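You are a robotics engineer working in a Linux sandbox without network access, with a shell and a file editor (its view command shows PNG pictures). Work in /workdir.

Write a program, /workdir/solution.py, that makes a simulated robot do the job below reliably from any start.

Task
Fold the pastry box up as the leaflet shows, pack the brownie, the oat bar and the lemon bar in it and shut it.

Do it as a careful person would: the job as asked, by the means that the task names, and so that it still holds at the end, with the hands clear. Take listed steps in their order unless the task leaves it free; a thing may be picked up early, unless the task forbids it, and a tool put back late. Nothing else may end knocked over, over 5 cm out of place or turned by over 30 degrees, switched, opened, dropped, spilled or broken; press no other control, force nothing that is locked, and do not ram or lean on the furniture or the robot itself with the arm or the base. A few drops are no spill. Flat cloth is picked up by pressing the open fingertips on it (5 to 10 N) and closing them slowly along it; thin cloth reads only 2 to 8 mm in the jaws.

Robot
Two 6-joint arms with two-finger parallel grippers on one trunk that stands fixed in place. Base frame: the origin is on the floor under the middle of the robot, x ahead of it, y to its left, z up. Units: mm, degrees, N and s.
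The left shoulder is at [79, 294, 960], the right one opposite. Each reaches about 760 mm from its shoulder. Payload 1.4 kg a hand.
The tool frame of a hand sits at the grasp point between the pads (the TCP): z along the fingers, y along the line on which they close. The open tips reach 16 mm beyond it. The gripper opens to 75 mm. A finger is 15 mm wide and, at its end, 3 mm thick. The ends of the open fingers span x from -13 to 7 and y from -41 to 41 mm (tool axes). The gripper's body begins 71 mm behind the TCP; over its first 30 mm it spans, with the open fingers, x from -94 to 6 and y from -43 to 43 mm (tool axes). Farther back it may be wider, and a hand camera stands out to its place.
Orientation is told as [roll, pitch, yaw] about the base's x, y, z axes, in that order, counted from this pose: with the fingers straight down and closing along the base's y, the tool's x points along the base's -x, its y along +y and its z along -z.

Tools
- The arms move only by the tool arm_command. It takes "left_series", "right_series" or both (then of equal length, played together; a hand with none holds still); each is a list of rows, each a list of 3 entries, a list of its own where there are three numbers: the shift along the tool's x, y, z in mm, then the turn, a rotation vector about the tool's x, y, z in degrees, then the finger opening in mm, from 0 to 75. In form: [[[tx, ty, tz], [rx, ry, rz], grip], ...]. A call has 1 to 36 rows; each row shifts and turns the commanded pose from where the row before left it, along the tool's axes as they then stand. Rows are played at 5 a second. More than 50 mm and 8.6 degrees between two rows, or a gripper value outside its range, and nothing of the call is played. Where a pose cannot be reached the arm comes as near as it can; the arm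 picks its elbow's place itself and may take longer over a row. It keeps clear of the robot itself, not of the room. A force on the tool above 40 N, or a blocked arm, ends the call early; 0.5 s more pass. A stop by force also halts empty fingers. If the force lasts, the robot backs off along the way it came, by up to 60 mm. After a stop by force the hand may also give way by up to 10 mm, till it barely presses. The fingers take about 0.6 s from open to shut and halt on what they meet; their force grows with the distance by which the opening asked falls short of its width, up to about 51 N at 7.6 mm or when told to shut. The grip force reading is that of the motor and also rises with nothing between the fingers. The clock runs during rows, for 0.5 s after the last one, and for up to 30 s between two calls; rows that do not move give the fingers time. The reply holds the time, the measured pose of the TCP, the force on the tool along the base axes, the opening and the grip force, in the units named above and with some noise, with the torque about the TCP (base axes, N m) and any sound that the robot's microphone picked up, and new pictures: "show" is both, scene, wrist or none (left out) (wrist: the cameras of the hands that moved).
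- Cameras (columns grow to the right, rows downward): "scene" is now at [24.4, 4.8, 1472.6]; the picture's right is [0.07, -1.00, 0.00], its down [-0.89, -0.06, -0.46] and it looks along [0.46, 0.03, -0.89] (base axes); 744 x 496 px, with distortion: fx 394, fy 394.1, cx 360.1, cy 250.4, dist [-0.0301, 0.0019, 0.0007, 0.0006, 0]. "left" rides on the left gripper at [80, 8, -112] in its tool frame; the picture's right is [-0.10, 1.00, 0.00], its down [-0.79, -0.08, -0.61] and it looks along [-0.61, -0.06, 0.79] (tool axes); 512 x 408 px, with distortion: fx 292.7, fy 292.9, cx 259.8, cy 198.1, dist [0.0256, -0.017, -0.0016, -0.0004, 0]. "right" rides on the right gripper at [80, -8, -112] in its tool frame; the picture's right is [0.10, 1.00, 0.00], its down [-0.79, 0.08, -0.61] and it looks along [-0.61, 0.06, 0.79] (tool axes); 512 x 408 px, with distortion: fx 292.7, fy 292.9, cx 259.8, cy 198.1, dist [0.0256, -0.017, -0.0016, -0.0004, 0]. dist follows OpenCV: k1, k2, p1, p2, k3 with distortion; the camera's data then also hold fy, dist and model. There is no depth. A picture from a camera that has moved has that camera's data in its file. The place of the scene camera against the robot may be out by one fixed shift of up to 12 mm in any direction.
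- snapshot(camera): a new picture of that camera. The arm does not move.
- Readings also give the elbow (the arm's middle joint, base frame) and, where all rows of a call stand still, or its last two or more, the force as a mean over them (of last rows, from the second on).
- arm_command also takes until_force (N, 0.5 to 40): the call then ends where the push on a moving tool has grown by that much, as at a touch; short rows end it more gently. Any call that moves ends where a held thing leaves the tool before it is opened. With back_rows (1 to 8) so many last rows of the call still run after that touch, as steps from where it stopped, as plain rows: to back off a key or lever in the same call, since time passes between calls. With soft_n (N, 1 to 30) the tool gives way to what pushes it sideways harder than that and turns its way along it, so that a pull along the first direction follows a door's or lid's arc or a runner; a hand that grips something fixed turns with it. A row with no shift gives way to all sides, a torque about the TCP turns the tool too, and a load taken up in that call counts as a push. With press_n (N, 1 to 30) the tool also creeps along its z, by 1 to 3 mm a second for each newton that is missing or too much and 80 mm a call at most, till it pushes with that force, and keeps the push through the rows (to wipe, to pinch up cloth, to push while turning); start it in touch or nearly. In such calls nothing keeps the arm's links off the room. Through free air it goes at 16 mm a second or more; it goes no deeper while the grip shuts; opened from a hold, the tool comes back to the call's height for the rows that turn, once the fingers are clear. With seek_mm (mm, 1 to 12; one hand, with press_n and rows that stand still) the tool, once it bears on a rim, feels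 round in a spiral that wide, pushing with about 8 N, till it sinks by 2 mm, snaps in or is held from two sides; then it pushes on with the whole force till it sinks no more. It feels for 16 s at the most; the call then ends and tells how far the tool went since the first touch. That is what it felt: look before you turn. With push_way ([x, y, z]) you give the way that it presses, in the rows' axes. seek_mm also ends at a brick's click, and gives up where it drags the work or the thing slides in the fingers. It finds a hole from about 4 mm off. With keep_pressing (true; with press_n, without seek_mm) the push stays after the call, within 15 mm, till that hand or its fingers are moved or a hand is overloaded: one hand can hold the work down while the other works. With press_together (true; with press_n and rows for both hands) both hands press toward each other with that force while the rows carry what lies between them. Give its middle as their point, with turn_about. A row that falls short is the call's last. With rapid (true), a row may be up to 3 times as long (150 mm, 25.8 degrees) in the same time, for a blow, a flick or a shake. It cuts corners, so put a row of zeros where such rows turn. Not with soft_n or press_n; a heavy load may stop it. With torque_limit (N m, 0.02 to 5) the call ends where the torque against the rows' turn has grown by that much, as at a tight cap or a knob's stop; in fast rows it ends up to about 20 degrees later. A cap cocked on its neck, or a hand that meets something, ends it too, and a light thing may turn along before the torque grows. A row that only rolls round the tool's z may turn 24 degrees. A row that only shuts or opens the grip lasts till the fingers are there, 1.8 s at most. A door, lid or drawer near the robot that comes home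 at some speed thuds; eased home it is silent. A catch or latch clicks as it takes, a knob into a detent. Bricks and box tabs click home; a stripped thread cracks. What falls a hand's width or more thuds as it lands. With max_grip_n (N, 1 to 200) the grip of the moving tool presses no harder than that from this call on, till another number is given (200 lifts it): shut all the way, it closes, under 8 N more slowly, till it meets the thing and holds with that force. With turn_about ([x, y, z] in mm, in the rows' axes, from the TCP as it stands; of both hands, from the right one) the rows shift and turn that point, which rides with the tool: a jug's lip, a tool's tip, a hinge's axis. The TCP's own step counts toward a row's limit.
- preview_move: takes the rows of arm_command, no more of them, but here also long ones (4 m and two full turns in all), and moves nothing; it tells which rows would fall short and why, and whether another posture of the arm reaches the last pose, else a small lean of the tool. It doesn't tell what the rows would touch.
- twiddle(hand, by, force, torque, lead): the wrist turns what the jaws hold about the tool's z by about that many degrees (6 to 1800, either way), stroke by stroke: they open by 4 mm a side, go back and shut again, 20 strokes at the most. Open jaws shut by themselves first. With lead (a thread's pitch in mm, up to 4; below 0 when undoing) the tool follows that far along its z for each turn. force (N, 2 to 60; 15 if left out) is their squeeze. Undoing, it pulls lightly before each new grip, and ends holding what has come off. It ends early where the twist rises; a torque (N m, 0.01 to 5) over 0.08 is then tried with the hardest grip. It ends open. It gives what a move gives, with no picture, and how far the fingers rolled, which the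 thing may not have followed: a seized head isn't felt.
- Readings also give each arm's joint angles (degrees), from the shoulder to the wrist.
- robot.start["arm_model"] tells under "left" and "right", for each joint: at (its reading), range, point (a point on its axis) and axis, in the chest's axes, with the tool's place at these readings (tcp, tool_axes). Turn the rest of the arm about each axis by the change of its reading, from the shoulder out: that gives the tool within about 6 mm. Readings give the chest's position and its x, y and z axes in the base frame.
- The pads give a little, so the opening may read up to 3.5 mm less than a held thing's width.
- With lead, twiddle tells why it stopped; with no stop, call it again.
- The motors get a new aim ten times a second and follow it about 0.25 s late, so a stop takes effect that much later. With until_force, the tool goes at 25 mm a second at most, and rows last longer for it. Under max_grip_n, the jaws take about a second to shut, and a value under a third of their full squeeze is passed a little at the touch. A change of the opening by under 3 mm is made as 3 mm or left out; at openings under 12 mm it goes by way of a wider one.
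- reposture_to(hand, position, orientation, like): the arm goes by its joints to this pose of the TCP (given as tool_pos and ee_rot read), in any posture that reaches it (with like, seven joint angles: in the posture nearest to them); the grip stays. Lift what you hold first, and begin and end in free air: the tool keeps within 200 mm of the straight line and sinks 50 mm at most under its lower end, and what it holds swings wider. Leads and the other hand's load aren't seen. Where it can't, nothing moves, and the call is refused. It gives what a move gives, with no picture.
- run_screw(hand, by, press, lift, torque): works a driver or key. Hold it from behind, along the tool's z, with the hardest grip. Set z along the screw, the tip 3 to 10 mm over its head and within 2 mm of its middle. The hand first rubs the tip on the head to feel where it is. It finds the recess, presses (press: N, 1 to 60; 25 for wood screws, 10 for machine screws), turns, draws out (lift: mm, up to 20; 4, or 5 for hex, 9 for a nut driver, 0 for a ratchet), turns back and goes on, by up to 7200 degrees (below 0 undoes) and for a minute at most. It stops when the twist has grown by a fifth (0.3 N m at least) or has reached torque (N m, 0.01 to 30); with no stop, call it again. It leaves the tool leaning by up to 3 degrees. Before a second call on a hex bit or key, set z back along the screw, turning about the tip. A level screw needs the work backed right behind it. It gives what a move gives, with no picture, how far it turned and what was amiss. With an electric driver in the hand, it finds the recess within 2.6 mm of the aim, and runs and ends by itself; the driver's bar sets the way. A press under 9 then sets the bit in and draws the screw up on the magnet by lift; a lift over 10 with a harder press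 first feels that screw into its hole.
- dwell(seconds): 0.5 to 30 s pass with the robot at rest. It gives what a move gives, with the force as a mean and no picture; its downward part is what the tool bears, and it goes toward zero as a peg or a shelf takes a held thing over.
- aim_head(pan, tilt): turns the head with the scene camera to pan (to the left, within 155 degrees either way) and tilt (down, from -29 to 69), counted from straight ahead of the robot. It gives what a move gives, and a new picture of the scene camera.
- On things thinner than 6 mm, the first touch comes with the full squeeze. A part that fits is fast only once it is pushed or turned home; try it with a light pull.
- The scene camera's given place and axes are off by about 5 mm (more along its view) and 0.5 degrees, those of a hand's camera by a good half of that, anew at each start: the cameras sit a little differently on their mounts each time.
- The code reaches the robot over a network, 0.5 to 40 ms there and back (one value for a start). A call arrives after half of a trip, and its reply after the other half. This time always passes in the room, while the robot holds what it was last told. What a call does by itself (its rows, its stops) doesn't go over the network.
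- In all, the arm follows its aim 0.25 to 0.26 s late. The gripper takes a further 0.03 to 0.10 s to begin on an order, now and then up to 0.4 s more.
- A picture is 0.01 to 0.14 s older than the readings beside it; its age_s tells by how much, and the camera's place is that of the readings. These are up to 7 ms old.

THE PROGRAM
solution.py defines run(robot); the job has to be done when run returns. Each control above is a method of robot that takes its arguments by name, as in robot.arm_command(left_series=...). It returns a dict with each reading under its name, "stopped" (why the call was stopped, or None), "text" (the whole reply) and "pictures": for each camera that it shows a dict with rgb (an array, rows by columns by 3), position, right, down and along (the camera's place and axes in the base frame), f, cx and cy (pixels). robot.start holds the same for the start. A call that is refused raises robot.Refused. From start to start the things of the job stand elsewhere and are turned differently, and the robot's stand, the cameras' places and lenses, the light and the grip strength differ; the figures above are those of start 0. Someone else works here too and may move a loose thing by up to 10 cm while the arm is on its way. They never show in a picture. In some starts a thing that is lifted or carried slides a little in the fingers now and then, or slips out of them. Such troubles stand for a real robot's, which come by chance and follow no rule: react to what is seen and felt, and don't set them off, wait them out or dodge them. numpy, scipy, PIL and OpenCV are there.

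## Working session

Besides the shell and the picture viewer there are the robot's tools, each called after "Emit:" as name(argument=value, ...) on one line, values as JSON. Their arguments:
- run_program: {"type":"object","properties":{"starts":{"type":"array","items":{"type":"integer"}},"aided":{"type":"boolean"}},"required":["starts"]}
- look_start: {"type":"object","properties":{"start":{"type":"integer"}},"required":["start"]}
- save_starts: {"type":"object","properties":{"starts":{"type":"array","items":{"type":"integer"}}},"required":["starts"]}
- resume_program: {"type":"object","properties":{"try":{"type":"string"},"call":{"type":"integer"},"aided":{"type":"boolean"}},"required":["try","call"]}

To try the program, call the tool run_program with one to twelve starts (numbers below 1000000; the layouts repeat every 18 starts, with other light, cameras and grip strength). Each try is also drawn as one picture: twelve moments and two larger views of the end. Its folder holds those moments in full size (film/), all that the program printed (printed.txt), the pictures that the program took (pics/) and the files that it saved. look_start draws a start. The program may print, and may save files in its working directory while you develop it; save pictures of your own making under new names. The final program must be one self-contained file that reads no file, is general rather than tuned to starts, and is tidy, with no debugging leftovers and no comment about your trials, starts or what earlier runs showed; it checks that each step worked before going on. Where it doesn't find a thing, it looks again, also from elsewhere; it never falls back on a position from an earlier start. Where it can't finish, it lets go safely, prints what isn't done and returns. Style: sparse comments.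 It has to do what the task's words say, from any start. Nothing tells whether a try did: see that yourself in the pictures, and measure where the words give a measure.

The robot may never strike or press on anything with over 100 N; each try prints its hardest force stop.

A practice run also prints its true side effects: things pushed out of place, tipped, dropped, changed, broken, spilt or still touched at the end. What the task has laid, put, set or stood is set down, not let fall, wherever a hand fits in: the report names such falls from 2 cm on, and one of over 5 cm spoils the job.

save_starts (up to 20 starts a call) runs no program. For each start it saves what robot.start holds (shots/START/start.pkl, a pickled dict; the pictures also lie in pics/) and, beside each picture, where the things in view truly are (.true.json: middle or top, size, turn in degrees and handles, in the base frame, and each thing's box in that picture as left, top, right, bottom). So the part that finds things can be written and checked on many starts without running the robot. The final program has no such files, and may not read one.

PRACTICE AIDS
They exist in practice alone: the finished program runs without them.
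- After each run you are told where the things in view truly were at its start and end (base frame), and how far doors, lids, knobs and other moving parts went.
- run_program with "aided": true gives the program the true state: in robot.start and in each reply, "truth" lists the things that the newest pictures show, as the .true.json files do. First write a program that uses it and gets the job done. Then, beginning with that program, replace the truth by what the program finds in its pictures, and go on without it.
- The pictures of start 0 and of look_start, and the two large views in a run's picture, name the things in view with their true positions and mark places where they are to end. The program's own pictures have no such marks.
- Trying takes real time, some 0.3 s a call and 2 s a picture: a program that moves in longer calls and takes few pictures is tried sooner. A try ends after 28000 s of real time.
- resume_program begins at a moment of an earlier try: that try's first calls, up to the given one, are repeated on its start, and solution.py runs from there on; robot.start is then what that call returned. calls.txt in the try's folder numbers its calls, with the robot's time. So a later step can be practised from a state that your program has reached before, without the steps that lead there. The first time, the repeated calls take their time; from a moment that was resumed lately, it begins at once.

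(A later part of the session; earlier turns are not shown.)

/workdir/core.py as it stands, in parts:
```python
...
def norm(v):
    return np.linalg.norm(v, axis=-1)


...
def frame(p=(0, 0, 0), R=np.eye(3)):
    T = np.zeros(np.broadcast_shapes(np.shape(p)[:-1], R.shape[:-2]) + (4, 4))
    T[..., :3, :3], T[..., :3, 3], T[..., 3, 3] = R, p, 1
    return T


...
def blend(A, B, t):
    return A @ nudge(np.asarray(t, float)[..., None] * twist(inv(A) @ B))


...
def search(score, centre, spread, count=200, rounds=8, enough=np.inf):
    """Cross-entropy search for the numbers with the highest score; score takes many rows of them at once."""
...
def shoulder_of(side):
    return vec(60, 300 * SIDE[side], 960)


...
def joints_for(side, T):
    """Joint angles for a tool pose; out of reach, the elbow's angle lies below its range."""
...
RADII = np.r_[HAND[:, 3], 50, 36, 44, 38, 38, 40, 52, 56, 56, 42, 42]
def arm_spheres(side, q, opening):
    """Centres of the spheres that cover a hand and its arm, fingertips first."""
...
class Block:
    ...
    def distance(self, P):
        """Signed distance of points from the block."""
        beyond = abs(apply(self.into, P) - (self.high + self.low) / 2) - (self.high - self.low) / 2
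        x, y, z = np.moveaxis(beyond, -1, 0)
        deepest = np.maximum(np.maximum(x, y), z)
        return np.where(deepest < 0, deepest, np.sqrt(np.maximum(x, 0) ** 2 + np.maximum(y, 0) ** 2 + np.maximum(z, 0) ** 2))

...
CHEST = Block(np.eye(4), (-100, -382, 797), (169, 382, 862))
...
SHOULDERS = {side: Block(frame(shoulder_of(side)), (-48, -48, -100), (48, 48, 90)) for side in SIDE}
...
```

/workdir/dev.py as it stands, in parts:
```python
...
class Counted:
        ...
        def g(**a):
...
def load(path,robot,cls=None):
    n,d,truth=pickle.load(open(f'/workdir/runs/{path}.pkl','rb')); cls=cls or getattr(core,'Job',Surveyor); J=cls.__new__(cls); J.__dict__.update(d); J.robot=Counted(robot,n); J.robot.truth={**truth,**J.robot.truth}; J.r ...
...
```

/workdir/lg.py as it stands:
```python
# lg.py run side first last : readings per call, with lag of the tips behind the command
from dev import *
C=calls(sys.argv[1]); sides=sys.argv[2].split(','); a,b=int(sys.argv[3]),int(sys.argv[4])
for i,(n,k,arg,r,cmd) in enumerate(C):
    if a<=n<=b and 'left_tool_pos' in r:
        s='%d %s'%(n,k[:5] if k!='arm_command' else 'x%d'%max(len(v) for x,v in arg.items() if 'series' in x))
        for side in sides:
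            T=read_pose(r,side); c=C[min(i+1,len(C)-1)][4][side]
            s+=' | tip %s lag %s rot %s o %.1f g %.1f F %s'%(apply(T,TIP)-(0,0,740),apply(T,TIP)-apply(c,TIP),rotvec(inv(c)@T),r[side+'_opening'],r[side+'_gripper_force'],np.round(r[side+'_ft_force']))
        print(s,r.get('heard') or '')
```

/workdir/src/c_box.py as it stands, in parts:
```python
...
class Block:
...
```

Emit:
run_program(starts=[15])

```text
start 15: the program ran to its end; ended at 16 s after 335 calls; force stops 0; side effects: none; picture: runs/106_start15/film.png
truly, at the start (base frame, mm): pastry box middle [379.0, -87.0, 741.0], turned 9.0 degrees; brownie middle [605.0, -350.0, 752.0], turned 143.0 degrees; pastry box inside top [378.0, -85.0, 743.0], turned 9.0 degrees; oat bar middle [507.0, -350.0, 751.0], turned 73.0 degrees; lemon bar middle [574.0, -503.0, 750.0], turned -17.0 degrees; pastry box left back ear middle [242.0, 17.0, 741.0], turned to 0.0 degrees (shut 90.0, open 0.0); pastry box back wall middle [360.0, 36.0, 741.0], turned to -0.0 degrees (shut 90.0, open 0.0); pastry box left side middle [261.0, -104.0, 741.0], turned to -0.0 degrees (shut 90.0, open 0.0); pastry box left lid wing middle [234.0, 141.0, 741.0], turned to 0.0 degrees (shut 90.0, open 0.0); pastry box lid middle [342.0, 154.0, 741.0], turned to 0.0 degrees (shut 90.0, open 0.0); pastry box right back ear middle [478.0, 53.0, 741.0], turned to 0.0 degrees (shut 90.0, open 0.0); pastry box inner wall middle [406.0, -270.0, 741.0], turned to -0.0 degrees (shut 90.0, open 0.0); pastry box left front ear middle [279.0, -226.0, 741.0], turned to -0.0 degrees (shut 90.0, open 0.0); pastry box right side middle [496.0, -69.0, 741.0], turned to 0.0 degrees (shut 90.0, open 0.0);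 pastry box wall top middle [402.0, -240.0, 741.0], turned to -0.0 degrees (shut 90.0, open 0.0); pastry box front wall middle [397.0, -209.0, 741.0], turned to -0.0 degrees (shut 90.0, open 0.0)
truly, at the end (base frame, mm): pastry box middle [379.0, -87.0, 741.0], turned 9.0 degrees; brownie middle [605.0, -350.0, 752.0], turned 143.0 degrees; pastry box inside top [378.0, -85.0, 743.0], turned 9.0 degrees; oat bar middle [507.0, -350.0, 751.0], turned 73.0 degrees; lemon bar middle [574.0, -503.0, 750.0], turned -17.0 degrees; pastry box lid flap middle [325.0, 267.0, 741.0], turned to 0.0 degrees (shut 90.0, open 0.0); pastry box left front ear middle [279.0, -226.0, 741.0], turned to -0.0 degrees (shut 90.0, open 0.0); pastry box inner wall middle [406.0, -270.0, 741.0], turned to -0.0 degrees (shut 90.0, open 0.0); pastry box wall top middle [402.0, -240.0, 741.0], turned to -0.0 degrees (shut 90.0, open 0.0); pastry box front wall middle [397.0, -209.0, 741.0], turned to -0.0 degrees (shut 90.0, open 0.0); pastry box left side middle [261.0, -104.0, 741.0], turned to -0.0 degrees (shut 90.0, open 0.0); pastry box lid middle [342.0, 154.0, 741.0], turned to 0.0 degrees (shut 90.0, open 0.0); pastry box right lid wing middle [449.0, 174.0, 741.0], turned to 0.0 degrees (shut 90.0, open 0.0); pastry box left lid wing middle [234.0, 141.0, 741.0], turned to 0.0 degrees (shut 90.0, open 0.0); pastry box right front ear middle [515.0, -190.0, 741.0], turned to -0.0 degrees (shut 90.0, open 0.0); pastry box left back ear middle [242.0, 17.0, 741.0], turned to 0.0 degrees (shut 90.0, open 0.0)
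truly, parts that move: pastry box left back ear turns from 90 (shut) to 0 (open) degrees: 0 at the start, 0 to 0 on the way, 0 at the end; pastry box back wall turns from 90 (shut) to 0 (open) degrees: -0 at the start, -0 to -0 on the way, -0 at the end; pastry box left side turns from 90 (shut) to 0 (open) degrees: -0 at the start, -0 to -0 on the way, -0 at the end; pastry box left lid wing turns from 90 (shut) to 0 (open) degrees: 0 at the start, 0 to 0 on the way, 0 at the end; pastry box lid turns from 90 (shut) to 0 (open) degrees: 0 at the start, 0 to 0 on the way, 0 at the end; pastry box right back ear turns from 90 (shut) to 0 (open) degrees: 0 at the start, 0 to 0 on the way, 0 at the end; pastry box inner wall turns from 90 (shut) to 0 (open) degrees: -0 at the start, -0 to -0 on the way, -0 at the end; pastry box left front ear turns from 90 (shut) to 0 (open) degrees: -0 at the start, -0 to -0 on the way, -0 at the end
```

```bash
cd /workdir && python3 -c "
import pickle; d=pickle.load(open('runs/106_start15/probe.pkl','rb')); print(len(d)); [print(x[1][:300]) for x in d[:4]]"
```

```text
330
left hand would fall short: row 26, 27, 28, 29, 30, 31, 32, 33, 34 (row 26: the arm would meet the robot's body; short by 6.0 mm and 0.0 degrees; no clear posture reaches the last pose from here)
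left hand would fall short: row 24, 25, 26, 27, 28, 29, 30, 31, 32, 33, 34 (row 24: the arm would meet the robot's body; short by 6.0 mm and 0.0 degrees; no clear posture reaches the last pose from here)
left hand would fall short: row 32, 33, 34 (row 32: the arm would meet the robot's body; short by 6.0 mm and 0.0 degrees; no clear posture reaches the last pose from here)
left hand would fall short: row 32, 33, 34 (row 32: the arm would meet the robot's body; short by 6.0 mm and 0.0 degrees; no clear posture reaches the last pose from here; it does with the tool turned by [0.0, 15.0, 2.0] degrees about the base axes)
```

```bash
cd /workdir && cat > t9.py <<'E'
from dev import *
import re,collections
d=pickle.load(open('runs/106_start15/probe.pkl','rb')); out=[]
print(collections.Counter(re.sub(r'[\d.]+','',t.split('(')[1].split(';')[0]) if '(' in t else t for _,t in d))
for T,t in d:
    m=re.search(r'\(row (\d+): the arm would meet',t)
    if not m: continue
    i=int(m[1])-6
    if i<1: continue
    P=blend(T[i-1],T[i],0.5); q=joints_for('left',P); S=arm_spheres('left',q,0)[:-3]; g=CHEST.distance(S)-RADII[:-3]; h=SHOULDERS['left'].distance(S)-RADII[:-3]
    rad=norm((S-shoulder_of('left'))[:,:2])-RADII[:-3]
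    out.append((g.min(),g.argmin(),S[g.argmin()],h.min(),h.argmin(),q,S))
print(len(out),np.percentile([o[0] for o in out],[0,10,25,50,75,90,95,100]))
for o in sorted(out,key=lambda o:-o[0])[:36]: print('%.0f %d'%o[:2],o[2].round(),'sh %.0f %d'%o[3:5],o[5].round())
pickle.dump(out,open('probe_out.pkl','wb'))
E
python3 t9.py
```

```text
Counter({"row : the arm would meet the robot's body": 290, 'every row is in reach': 40})
289 [-24.5  -9.2  -4.7  16.4  38.4  46.2  49.1  54.8]
55 23 [139. 459. 868.] sh 93 23 [-72.  12. 145.  28.  82.  58.]
55 35 [150. 452. 841.] sh 98 35 [-83.  15. 147.   3. 105.  44.]
52 15 [119. 447. 870.] sh 4 36 [-70.  -5. 149.  33.  90. -12.]
52 23 [141. 456. 842.] sh 77 41 [-60.  11. 152.  17. 115.  91.]
51 35 [ 44. 448. 849.] sh 86 35 [-102.   17.  143.    3.   94.   12.]
51 23 [150. 455. 847.] sh 86 41 [-66.  12. 151.  17.  94.  77.]
51 35 [142. 448. 790.] sh 73 41 [-81.  14. 160. -15. 126.  56.]
51 35 [153. 448. 858.] sh 80 41 [-94.   9. 156.  -0.  93.  57.]
50 35 [ 75. 447. 858.] sh 84 35 [-105.   15.  145.    9.   96.   29.]
50 22 [115. 453. 872.] sh 84 22 [-76.  10. 146.  34.  63. -71.]
50 36 [109. 447. 843.] sh 85 36 [-76.  17. 143.  -1.  91.   3.]
50 23 [-29. 454. 839.] sh 84 35 [-125.   23.  142.   26.   81.   40.]
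50 1 [149. 436. 804.] sh 22 36 [-58.  11. 137.  43.  89.  -0.]
50 35 [172. 404. 923.] sh 70 35 [-84.  12. 147.  29.  80.  50.]
49 35 [122. 446. 836.] sh 87 35 [-82.  16. 148.  -9.  87.  21.]
49 23 [141. 453. 836.] sh 72 41 [-55.  12. 154.  12. 124.  88.]
49 22 [149. 452. 869.] sh 74 36 [-59.  16. 140.  35.  92. -37.]
49 35 [141. 446. 834.] sh 91 35 [-71.  22. 139.   8. 116.  28.]
48 22 [106. 452. 836.] sh 85 22 [-85.  17. 152.  18.  50. -78.]
48 35 [147. 445. 830.] sh 94 35 [-75.  16. 147.  -5. 104.  31.]
48 23 [ 98. 452. 832.] sh 82 41 [-68.  15. 154.  21. 128. 105.]
47 36 [ 20. 444. 862.] sh 81 36 [-98.  14. 141.  13.  63. -24.]
47 35 [145. 444. 834.] sh 59 41 [-87.  -1. 159.  13. 124.  74.]
47 22 [110. 451. 869.] sh 67 36 [-67.  10. 148.  29.  96. -44.]
47 26 [192. 447. 840.] sh 95 22 [-59.  26. 138.  37.  89. -72.]
46 36 [-60. 439. 886.] sh 81 22 [-89.  12. 154.  19.  92. -72.]
46 22 [154. 450. 843.] sh 86 41 [-67.  14. 151.  12.  59. -60.]
46 22 [189. 447. 865.] sh 36 36 [-53.  21. 136.  38.  93. -10.]
46 22 [143. 450. 846.] sh 83 41 [-59.  12. 151.  16.  89. -50.]
46 22 [149. 440. 897.] sh 72 36 [-54.   9. 141.  42.  96. -39.]
46 22 [ 77. 445. 886.] sh 75 22 [ -94.    9.  146.   48.   48. -100.]
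46 35 [226. 370. 883.] sh 59 41 [-59.  -0. 155.  14.  99.  65.]
45 23 [ 63. 449. 826.] sh 81 25 [-77.  17. 156.  18. 134. 105.]
45 26 [130. 449. 868.] sh 70 41 [-86.   6. 158.  15.  65. -88.]
45 35 [ 83. 442. 861.] sh 79 35 [-98.  22. 138.  23. 112.  32.]
45 15 [228. 288. 870.] sh 11 36 [  1.  -1. 147.  34.  90.  -5.]
```

```bash
cd /workdir && cat > t9.py <<'E'
from dev import *
out=pickle.load(open('probe_out.pkl','rb')); S=np.array([o[6] for o in out]); R=RADII[:-3]
def gap(x):
    A=Block(np.eye(4),(-100,-x[0],x[1]),(x[2],x[0],x[3])); B=Block(frame(shoulder_of('left')),(-x[4],-x[4],-100),(x[4],x[4],x[5]))
    a,b=(A.distance(S)-R),(B.distance(S)-R)
    return a,b
for x in ([382,797,169,862,48,90],[421,797,169,862,48,90],[421,797,169,875,55,90],[421,797,165,885,55,90]):
    a,b=gap(x); g=np.minimum(a.min(1),b.min(1)-4); print(x,np.percentile(g,[0,10,25,50,75,90,95,98,100]))
a,b=gap([421,797,169,862,48,90]); g=np.minimum(a.min(1),b.min(1)-4)
for i in np.argsort(-g)[:24]: print('%.0f'%g[i],a[i].argmin(),S[i,a[i].argmin()].round(),'sh %.0f %d'%(b[i].min(),b[i].argmin()),S[i,b[i].argmin()].round(),out[i][5].round())
E
python3 t9.py; sed -n 160,204p src/c_box.py; grep -n "CHEST" src/*.py | cut -c1-110
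```

```text
[382, 797, 169, 862, 48, 90] [-24.5 -11.4  -6.6  10.   35.1  45.5  48.6  50.7  54.8]
[421, 797, 169, 862, 48, 90] [-24.9 -13.5  -8.2  -3.5   7.   11.   12.4  13.3  17.2]
[421, 797, 169, 875, 55, 90] [-30.5 -17.8 -13.   -6.8   2.2   8.5  10.4  12.1  15.7]
[421, 797, 165, 885, 55, 90] [-30.5 -21.  -14.1  -6.1   0.5   8.1  10.4  12.1  15.7]
17 35 [ 54. 404. 894.] sh 39 36 [ 70. 402. 895.] [-85.  23. 140.  28.  89.  -3.]
16 23 [139. 459. 868.] sh 93 23 [139. 459. 868.] [-72.  12. 145.  28.  82.  58.]
16 5 [121. 448. 798.] sh 20 36 [ 70. 383. 911.] [-79.  13. 145.  30.  76. -11.]
16 35 [150. 452. 841.] sh 98 35 [150. 452. 841.] [-83.  15. 147.   3. 105.  44.]
13 23 [ 98. 456. 866.] sh 70 35 [172. 404. 923.] [-84.  12. 147.  29.  80.  50.]
13 15 [ 10. 447. 870.] sh 58 40 [  21.  432. 1097.] [-106.  -12.  154.   36.   75.  -84.]
13 22 [126. 455. 872.] sh 43 36 [ 38. 406. 909.] [-68.   7. 148.  26.  91. -30.]
13 14 [124. 448. 865.] sh 66 23 [129. 434. 896.] [-58.  -4. 150.  40. 121.  98.]
13 9 [149. 442. 787.] sh 65 36 [ 77. 428. 891.] [-64.  31. 133.  38.  78. -27.]
13 23 [ 68. 456. 841.] sh 70 35 [152. 421. 897.] [-95.  18. 149.  22.  81.  51.]
13 22 [ 72. 456. 832.] sh 31 36 [  7. 394. 891.] [-78.  18. 152.  15. 108. -31.]
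13 35 [ 43. 400. 890.] sh 37 35 [ 43. 400. 890.] [-119.    5.  150.   15.   83.   16.]
13 23 [141. 456. 842.] sh 77 41 [ 146.  451. 1087.] [-60.  11. 152.  17. 115.  91.]
12 35 [142. 448. 790.] sh 73 41 [  85.  457. 1067.] [-81.  14. 160. -15. 126.  56.]
12 22 [ 77. 445. 886.] sh 75 22 [ 77. 445. 886.] [ -94.    9.  146.   48.   48. -100.]
12 35 [ 44. 448. 849.] sh 86 35 [ 44. 448. 849.] [-102.   17.  143.    3.   94.   12.]
12 15 [134. 447. 867.] sh 72 36 [ 58. 435. 953.] [-54.   9. 141.  42.  96. -39.]
12 8 [164. 442. 789.] sh 52 35 [171. 370. 895.] [-59.  24. 139.  29.  89.  30.]
12 23 [150. 455. 847.] sh 86 41 [ 132.  464. 1087.] [-66.  12. 151.  17.  94.  77.]
12 22 [115. 453. 872.] sh 84 22 [115. 453. 872.] [-76.  10. 146.  34.  63. -71.]
12 14 [ 29. 445. 870.] sh 52 40 [  29.  425. 1096.] [-104.  -14.  155.   32.  100.   56.]
12 22 [113. 453. 872.] sh 33 36 [ 30. 396. 908.] [-72.   5. 150.  25.  90. -29.]
12 35 [153. 448. 858.] sh 80 41 [  49.  461. 1085.] [-94.   9. 156.  -0.  93.  57.]
12 22 [136. 455. 840.] sh 54 36 [ 53. 417. 895.] [-62.  21. 144.  24.  98. -29.]

CAKES = {'brownie': vec(55, 55, 24), 'oat bar': vec(85, 45, 22), 'lemon bar': vec(70, 45, 21)}


# ---------------------------------------------------------------- the room

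class Block:
    def __init__(self, T, low, high):
        self.T, self.into, self.low, self.high = T, inv(T), np.array(low, float), np.array(high, float)

    def distance(self, P):
        """Signed distance of points from the block."""
        beyond = abs(apply(self.into, P) - (self.high + self.low) / 2) - (self.high - self.low) / 2
        x, y, z = np.moveaxis(beyond, -1, 0)
        deepest = np.maximum(np.maximum(x, y), z)
        return np.where(deepest < 0, deepest, np.sqrt(np.maximum(x, 0) ** 2 + np.maximum(y, 0) ** 2 + np.maximum(z, 0) ** 2))

    def hides(self, eye, P, rim=0):
        start = apply(self.into, eye)
        way = apply(self.into, P) - start + 1e-9
        a, b = (self.low - rim - start) / way, (self.high + rim - start) / way
        return np.minimum(a, b).max(-1).clip(0) < np.maximum(a, b).min(-1).clip(None, 1)


CHEST = Block(np.eye(4), (-100, -382, 797), (169, 382, 862))
NECK = Block(np.eye(4), (-70, -60, 860), (65, 60, 1600))
SHOULDERS = {side: Block(frame(shoulder_of(side)), (-48, -48, -100), (48, 48, 90)) for side in SIDE}
TABLE_SIZE = vec(1100, 700)
LEAFLET_SIZE, LEAFLET_LEAN = vec(420, 316), 33


def furniture(table):
    """What stands round the table, whose frame has x along its near edge to the right and y away from that edge."""
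    half = TABLE_SIZE[0] / 2
    return [Block(table, (half, -2000, -700), (half + 500, 2000, 1500)),
            Block(table, (-half - 900, -2000, -700), (-half - 20, 2000, 330)),
            Block(table, (-half, 470, -100), (half, 1000, 150))]


def leaflet_block(foot):
    return Block(foot @ turn(X, 90 - LEAFLET_LEAN), (-LEAFLET_SIZE[0] / 2, 0, -150), (LEAFLET_SIZE[0] / 2, LEAFLET_SIZE[1], 0))


def cake_block(name, T):
    return Block(T, CAKES[name] * (-0.5, -0.5, 0), CAKES[name] * (0.5, 0.5, 1))
src/c_box.py:184:CHEST = Block(np.eye(4), (-100, -382, 797), (169, 382, 862))
src/d_view.py:40:        hidden = CHEST.hides(eye, P, 10)
src/f_rig.py:264:        for block, P, spare in ((CHEST, S, 3), (CHEST, believed, 11), (NECK, believed, 15), (
src/g_survey.py:89:        points = points[~CHEST.hides(origin(self.eye), points)]
src/g_survey.py:155:        points = points[~CHEST.hides(origin(self.eye), points, 10)]
src/h_cakes.py:291:        return 2 * np.min([self.cake_room(name, cake), self.room_gap(P, 0), CHEST.distance(
src/i_plan.py:111:        room = np.min([CHEST.distance(P).min(-1) - 4, self.room_gap(P, 0) - 8, self.inland(a
src/i_plan.py:144:        return np.min([self.room_gap(P, 0) - 8, self.cake_gap(P, 0) - 10, CHEST.distance(P).
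```

```bash
cd /workdir && for f in runs/09*/full.txt runs/105*/full.txt; do awk -v r=$(echo $f | cut -d/ -f2) '/ (Fold|Lift) /{w=$2" "$3" "$5" "$6$7$8$9} /squeezed/{printf "%s %s %s | ", r,w,$3} /stopped row/ && w~/Lift/{printf "%s %s STOP | ",r,w} / (Lock|Ear|Pinch) /{w=""}' $f; done | tr '|' '\n' | awk '{print $2, $NF}' | sort | uniq -c | tr '\n' ';'; echo; python3 lg.py 105_start38 right 568 573 | cut -c1-150;  python3 lg.py 105_start65 right,left 600 606 | cut -c1-260
```

```text
      1   ;      3 Fold 2.0;      2 Fold 2.1;      2 Fold 3.4;      7 Fold 3.5;      5 Fold 3.6;     10 Fold 3.7;      1 Fold 4.3;      1 Lift 16.0;      1 Lift 22.4;      1 Lift 3.2;      1 Lift 3.3;      1 Lift 3.6;      2 Lift 32.6;      1 Lift 4.4;      1 Lift 4.8;      1 Lift 5.5;      1 Lift 6.7;      1 Lift 7.4;      1 Lift 8.5;      2 Lift STOP;
568 x10 | tip [439.7 -81.1  50.7] lag [-2.5  1.5  0.9] rot [0.1 0.3 0.1] o 57.5 g 0.1 F [-2. -1.  0.] 
570 x8 | tip [440.5 -80.7   3.3] lag [-1.4  1.7  2.5] rot [0.1 0.3 0.2] o 57.5 g 0.0 F [-2. -0.  2.] 
571 x4 | tip [439.8 -81.1   0.3] lag [-5.   5.7 14.5] rot [-1.7  0.5  0.1] o 57.5 g 0.0 F [ 0. -1. 21.] 
572 x20 | tip [437.8 -78.8   9.2] lag [  8.2 -18.7  16.5] rot [ 5.2  0.8 -0.6] o 32.6 g 26.1 F [ 3. -8. 23.] 
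573 x1 | tip [437.4 -77.9  20.8] lag [-0.4  0.9 11.6] rot [0.6 0.2 0.1] o 19.0 g 20.5 F [ 4.  0. 17.] 
601 x12 | tip [ 489.8 -154.6   54.6] lag [ 1.  -0.5  2. ] rot [-0.1 -0.2 -0.2] o 54.9 g 0.0 F [ 0.  0. -1.] | tip [345.3  50.8   2. ] lag [ 21.  -20.5  14.8] rot [ 0.4 -6.4 -0.1] o 0.0 g 40.0 F [-3.  3. 23.] 
603 x8 | tip [ 489.2 -154.     5.1] lag [0.5 0.1 3.2] rot [-0.1 -0.2 -0.3] o 54.9 g 0.1 F [-2. -0.  1.] | tip [345.3  50.8   2. ] lag [ 21.  -20.5  14.8] rot [ 0.4 -6.4 -0.1] o 0.0 g 40.4 F [-3.  2. 23.] 
604 x4 | tip [ 489.1 -154.2    0.6] lag [-2.3  2.1 13.7] rot [-1.   0.1 -0.3] o 54.9 g 0.0 F [ 5.  1. 18.] | tip [345.5  50.7   1.9] lag [ 21.2 -20.6  14.7] rot [ 0.4 -6.4 -0.1] o 0.0 g 40.6 F [-2.  3. 22.] 
605 x20 | tip [ 471.4 -134.4    9.9] lag [0. 0. 0.] rot [0. 0. 0.] o 2.9 g 6.7 F [ 1. -0. -1.] | tip [349.9  46.9   5.3] lag [0. 0. 0.] rot [0. 0. 0.] o 0.0 g 0.1 F [-0.  1.  2.] 
606 repos | tip [ 471.  -134.3    9.6] lag [0. 0. 0.] rot [0. 0. 0.] o 2.9 g 5.3 F [ 0. -1.  1.] | tip [350.1  46.7   5.7] lag [0. 0. 0.] rot [0. 0. 0.] o 0.0 g 0.0 F [ 0. -0. -0.] 
```

```bash
cd /workdir && ls && wc -l src/*.py && cat build.py && cat ed.py && cat devsol.py
```

```text
__pycache__
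bak
build.py
ck
core.py
cs.py
cv.py
dev.py
devsol.py
dry
dry.sh
e1.py
e2.py
ed.py
fake.py
held.pkl
layouts.pkl
lg.py
log.pkl
mklay.py
mont.py
off.py
old
ov.py
pic.py
pics
pq.sh
pr.sh
probe_out.pkl
rakes.pkl
runs
sh.sh
shots
sl.py
solution.py
src
start0
t1.py
t2.py
t3.py
t4.py
t5.py
t6.py
t7.py
t8.py
t9.py
v
why.py
   179 src/a_math.py
   116 src/b_arm.py
   204 src/c_box.py
    83 src/d_view.py
   279 src/e_find.py
   376 src/f_rig.py
   309 src/g_survey.py
   291 src/h_cakes.py
   341 src/i_plan.py
   292 src/j_tray.py
   265 src/k_lid.py
    94 src/l_run.py
  2829 total
import glob,sys
src='\n\n'.join(open(f).read() for f in sorted(glob.glob('/workdir/src/*.py')))
open('/workdir/core.py','w').write(src)
if len(sys.argv)>1: open('/workdir/solution.py','w').write(src)
import glob
def path(f): return glob.glob('/workdir/src/'+f+'_*.py')[0]
def sub(f,a,b,n=1):
    f=path(f); s=open(f).read(); assert a in s,(f,a[:70]); open(f,'w').write(s.replace(a,b,n))
def between(f,a,b,new):
    f=path(f); s=open(f).read(); i=s.index(a); j=s.index(b,i) if b else len(s); open(f,'w').write(s[:i]+new+s[j:])
import sys; sys.path.insert(0,'/workdir')
from dev import *
def run(robot): go(robot,None,6)
```

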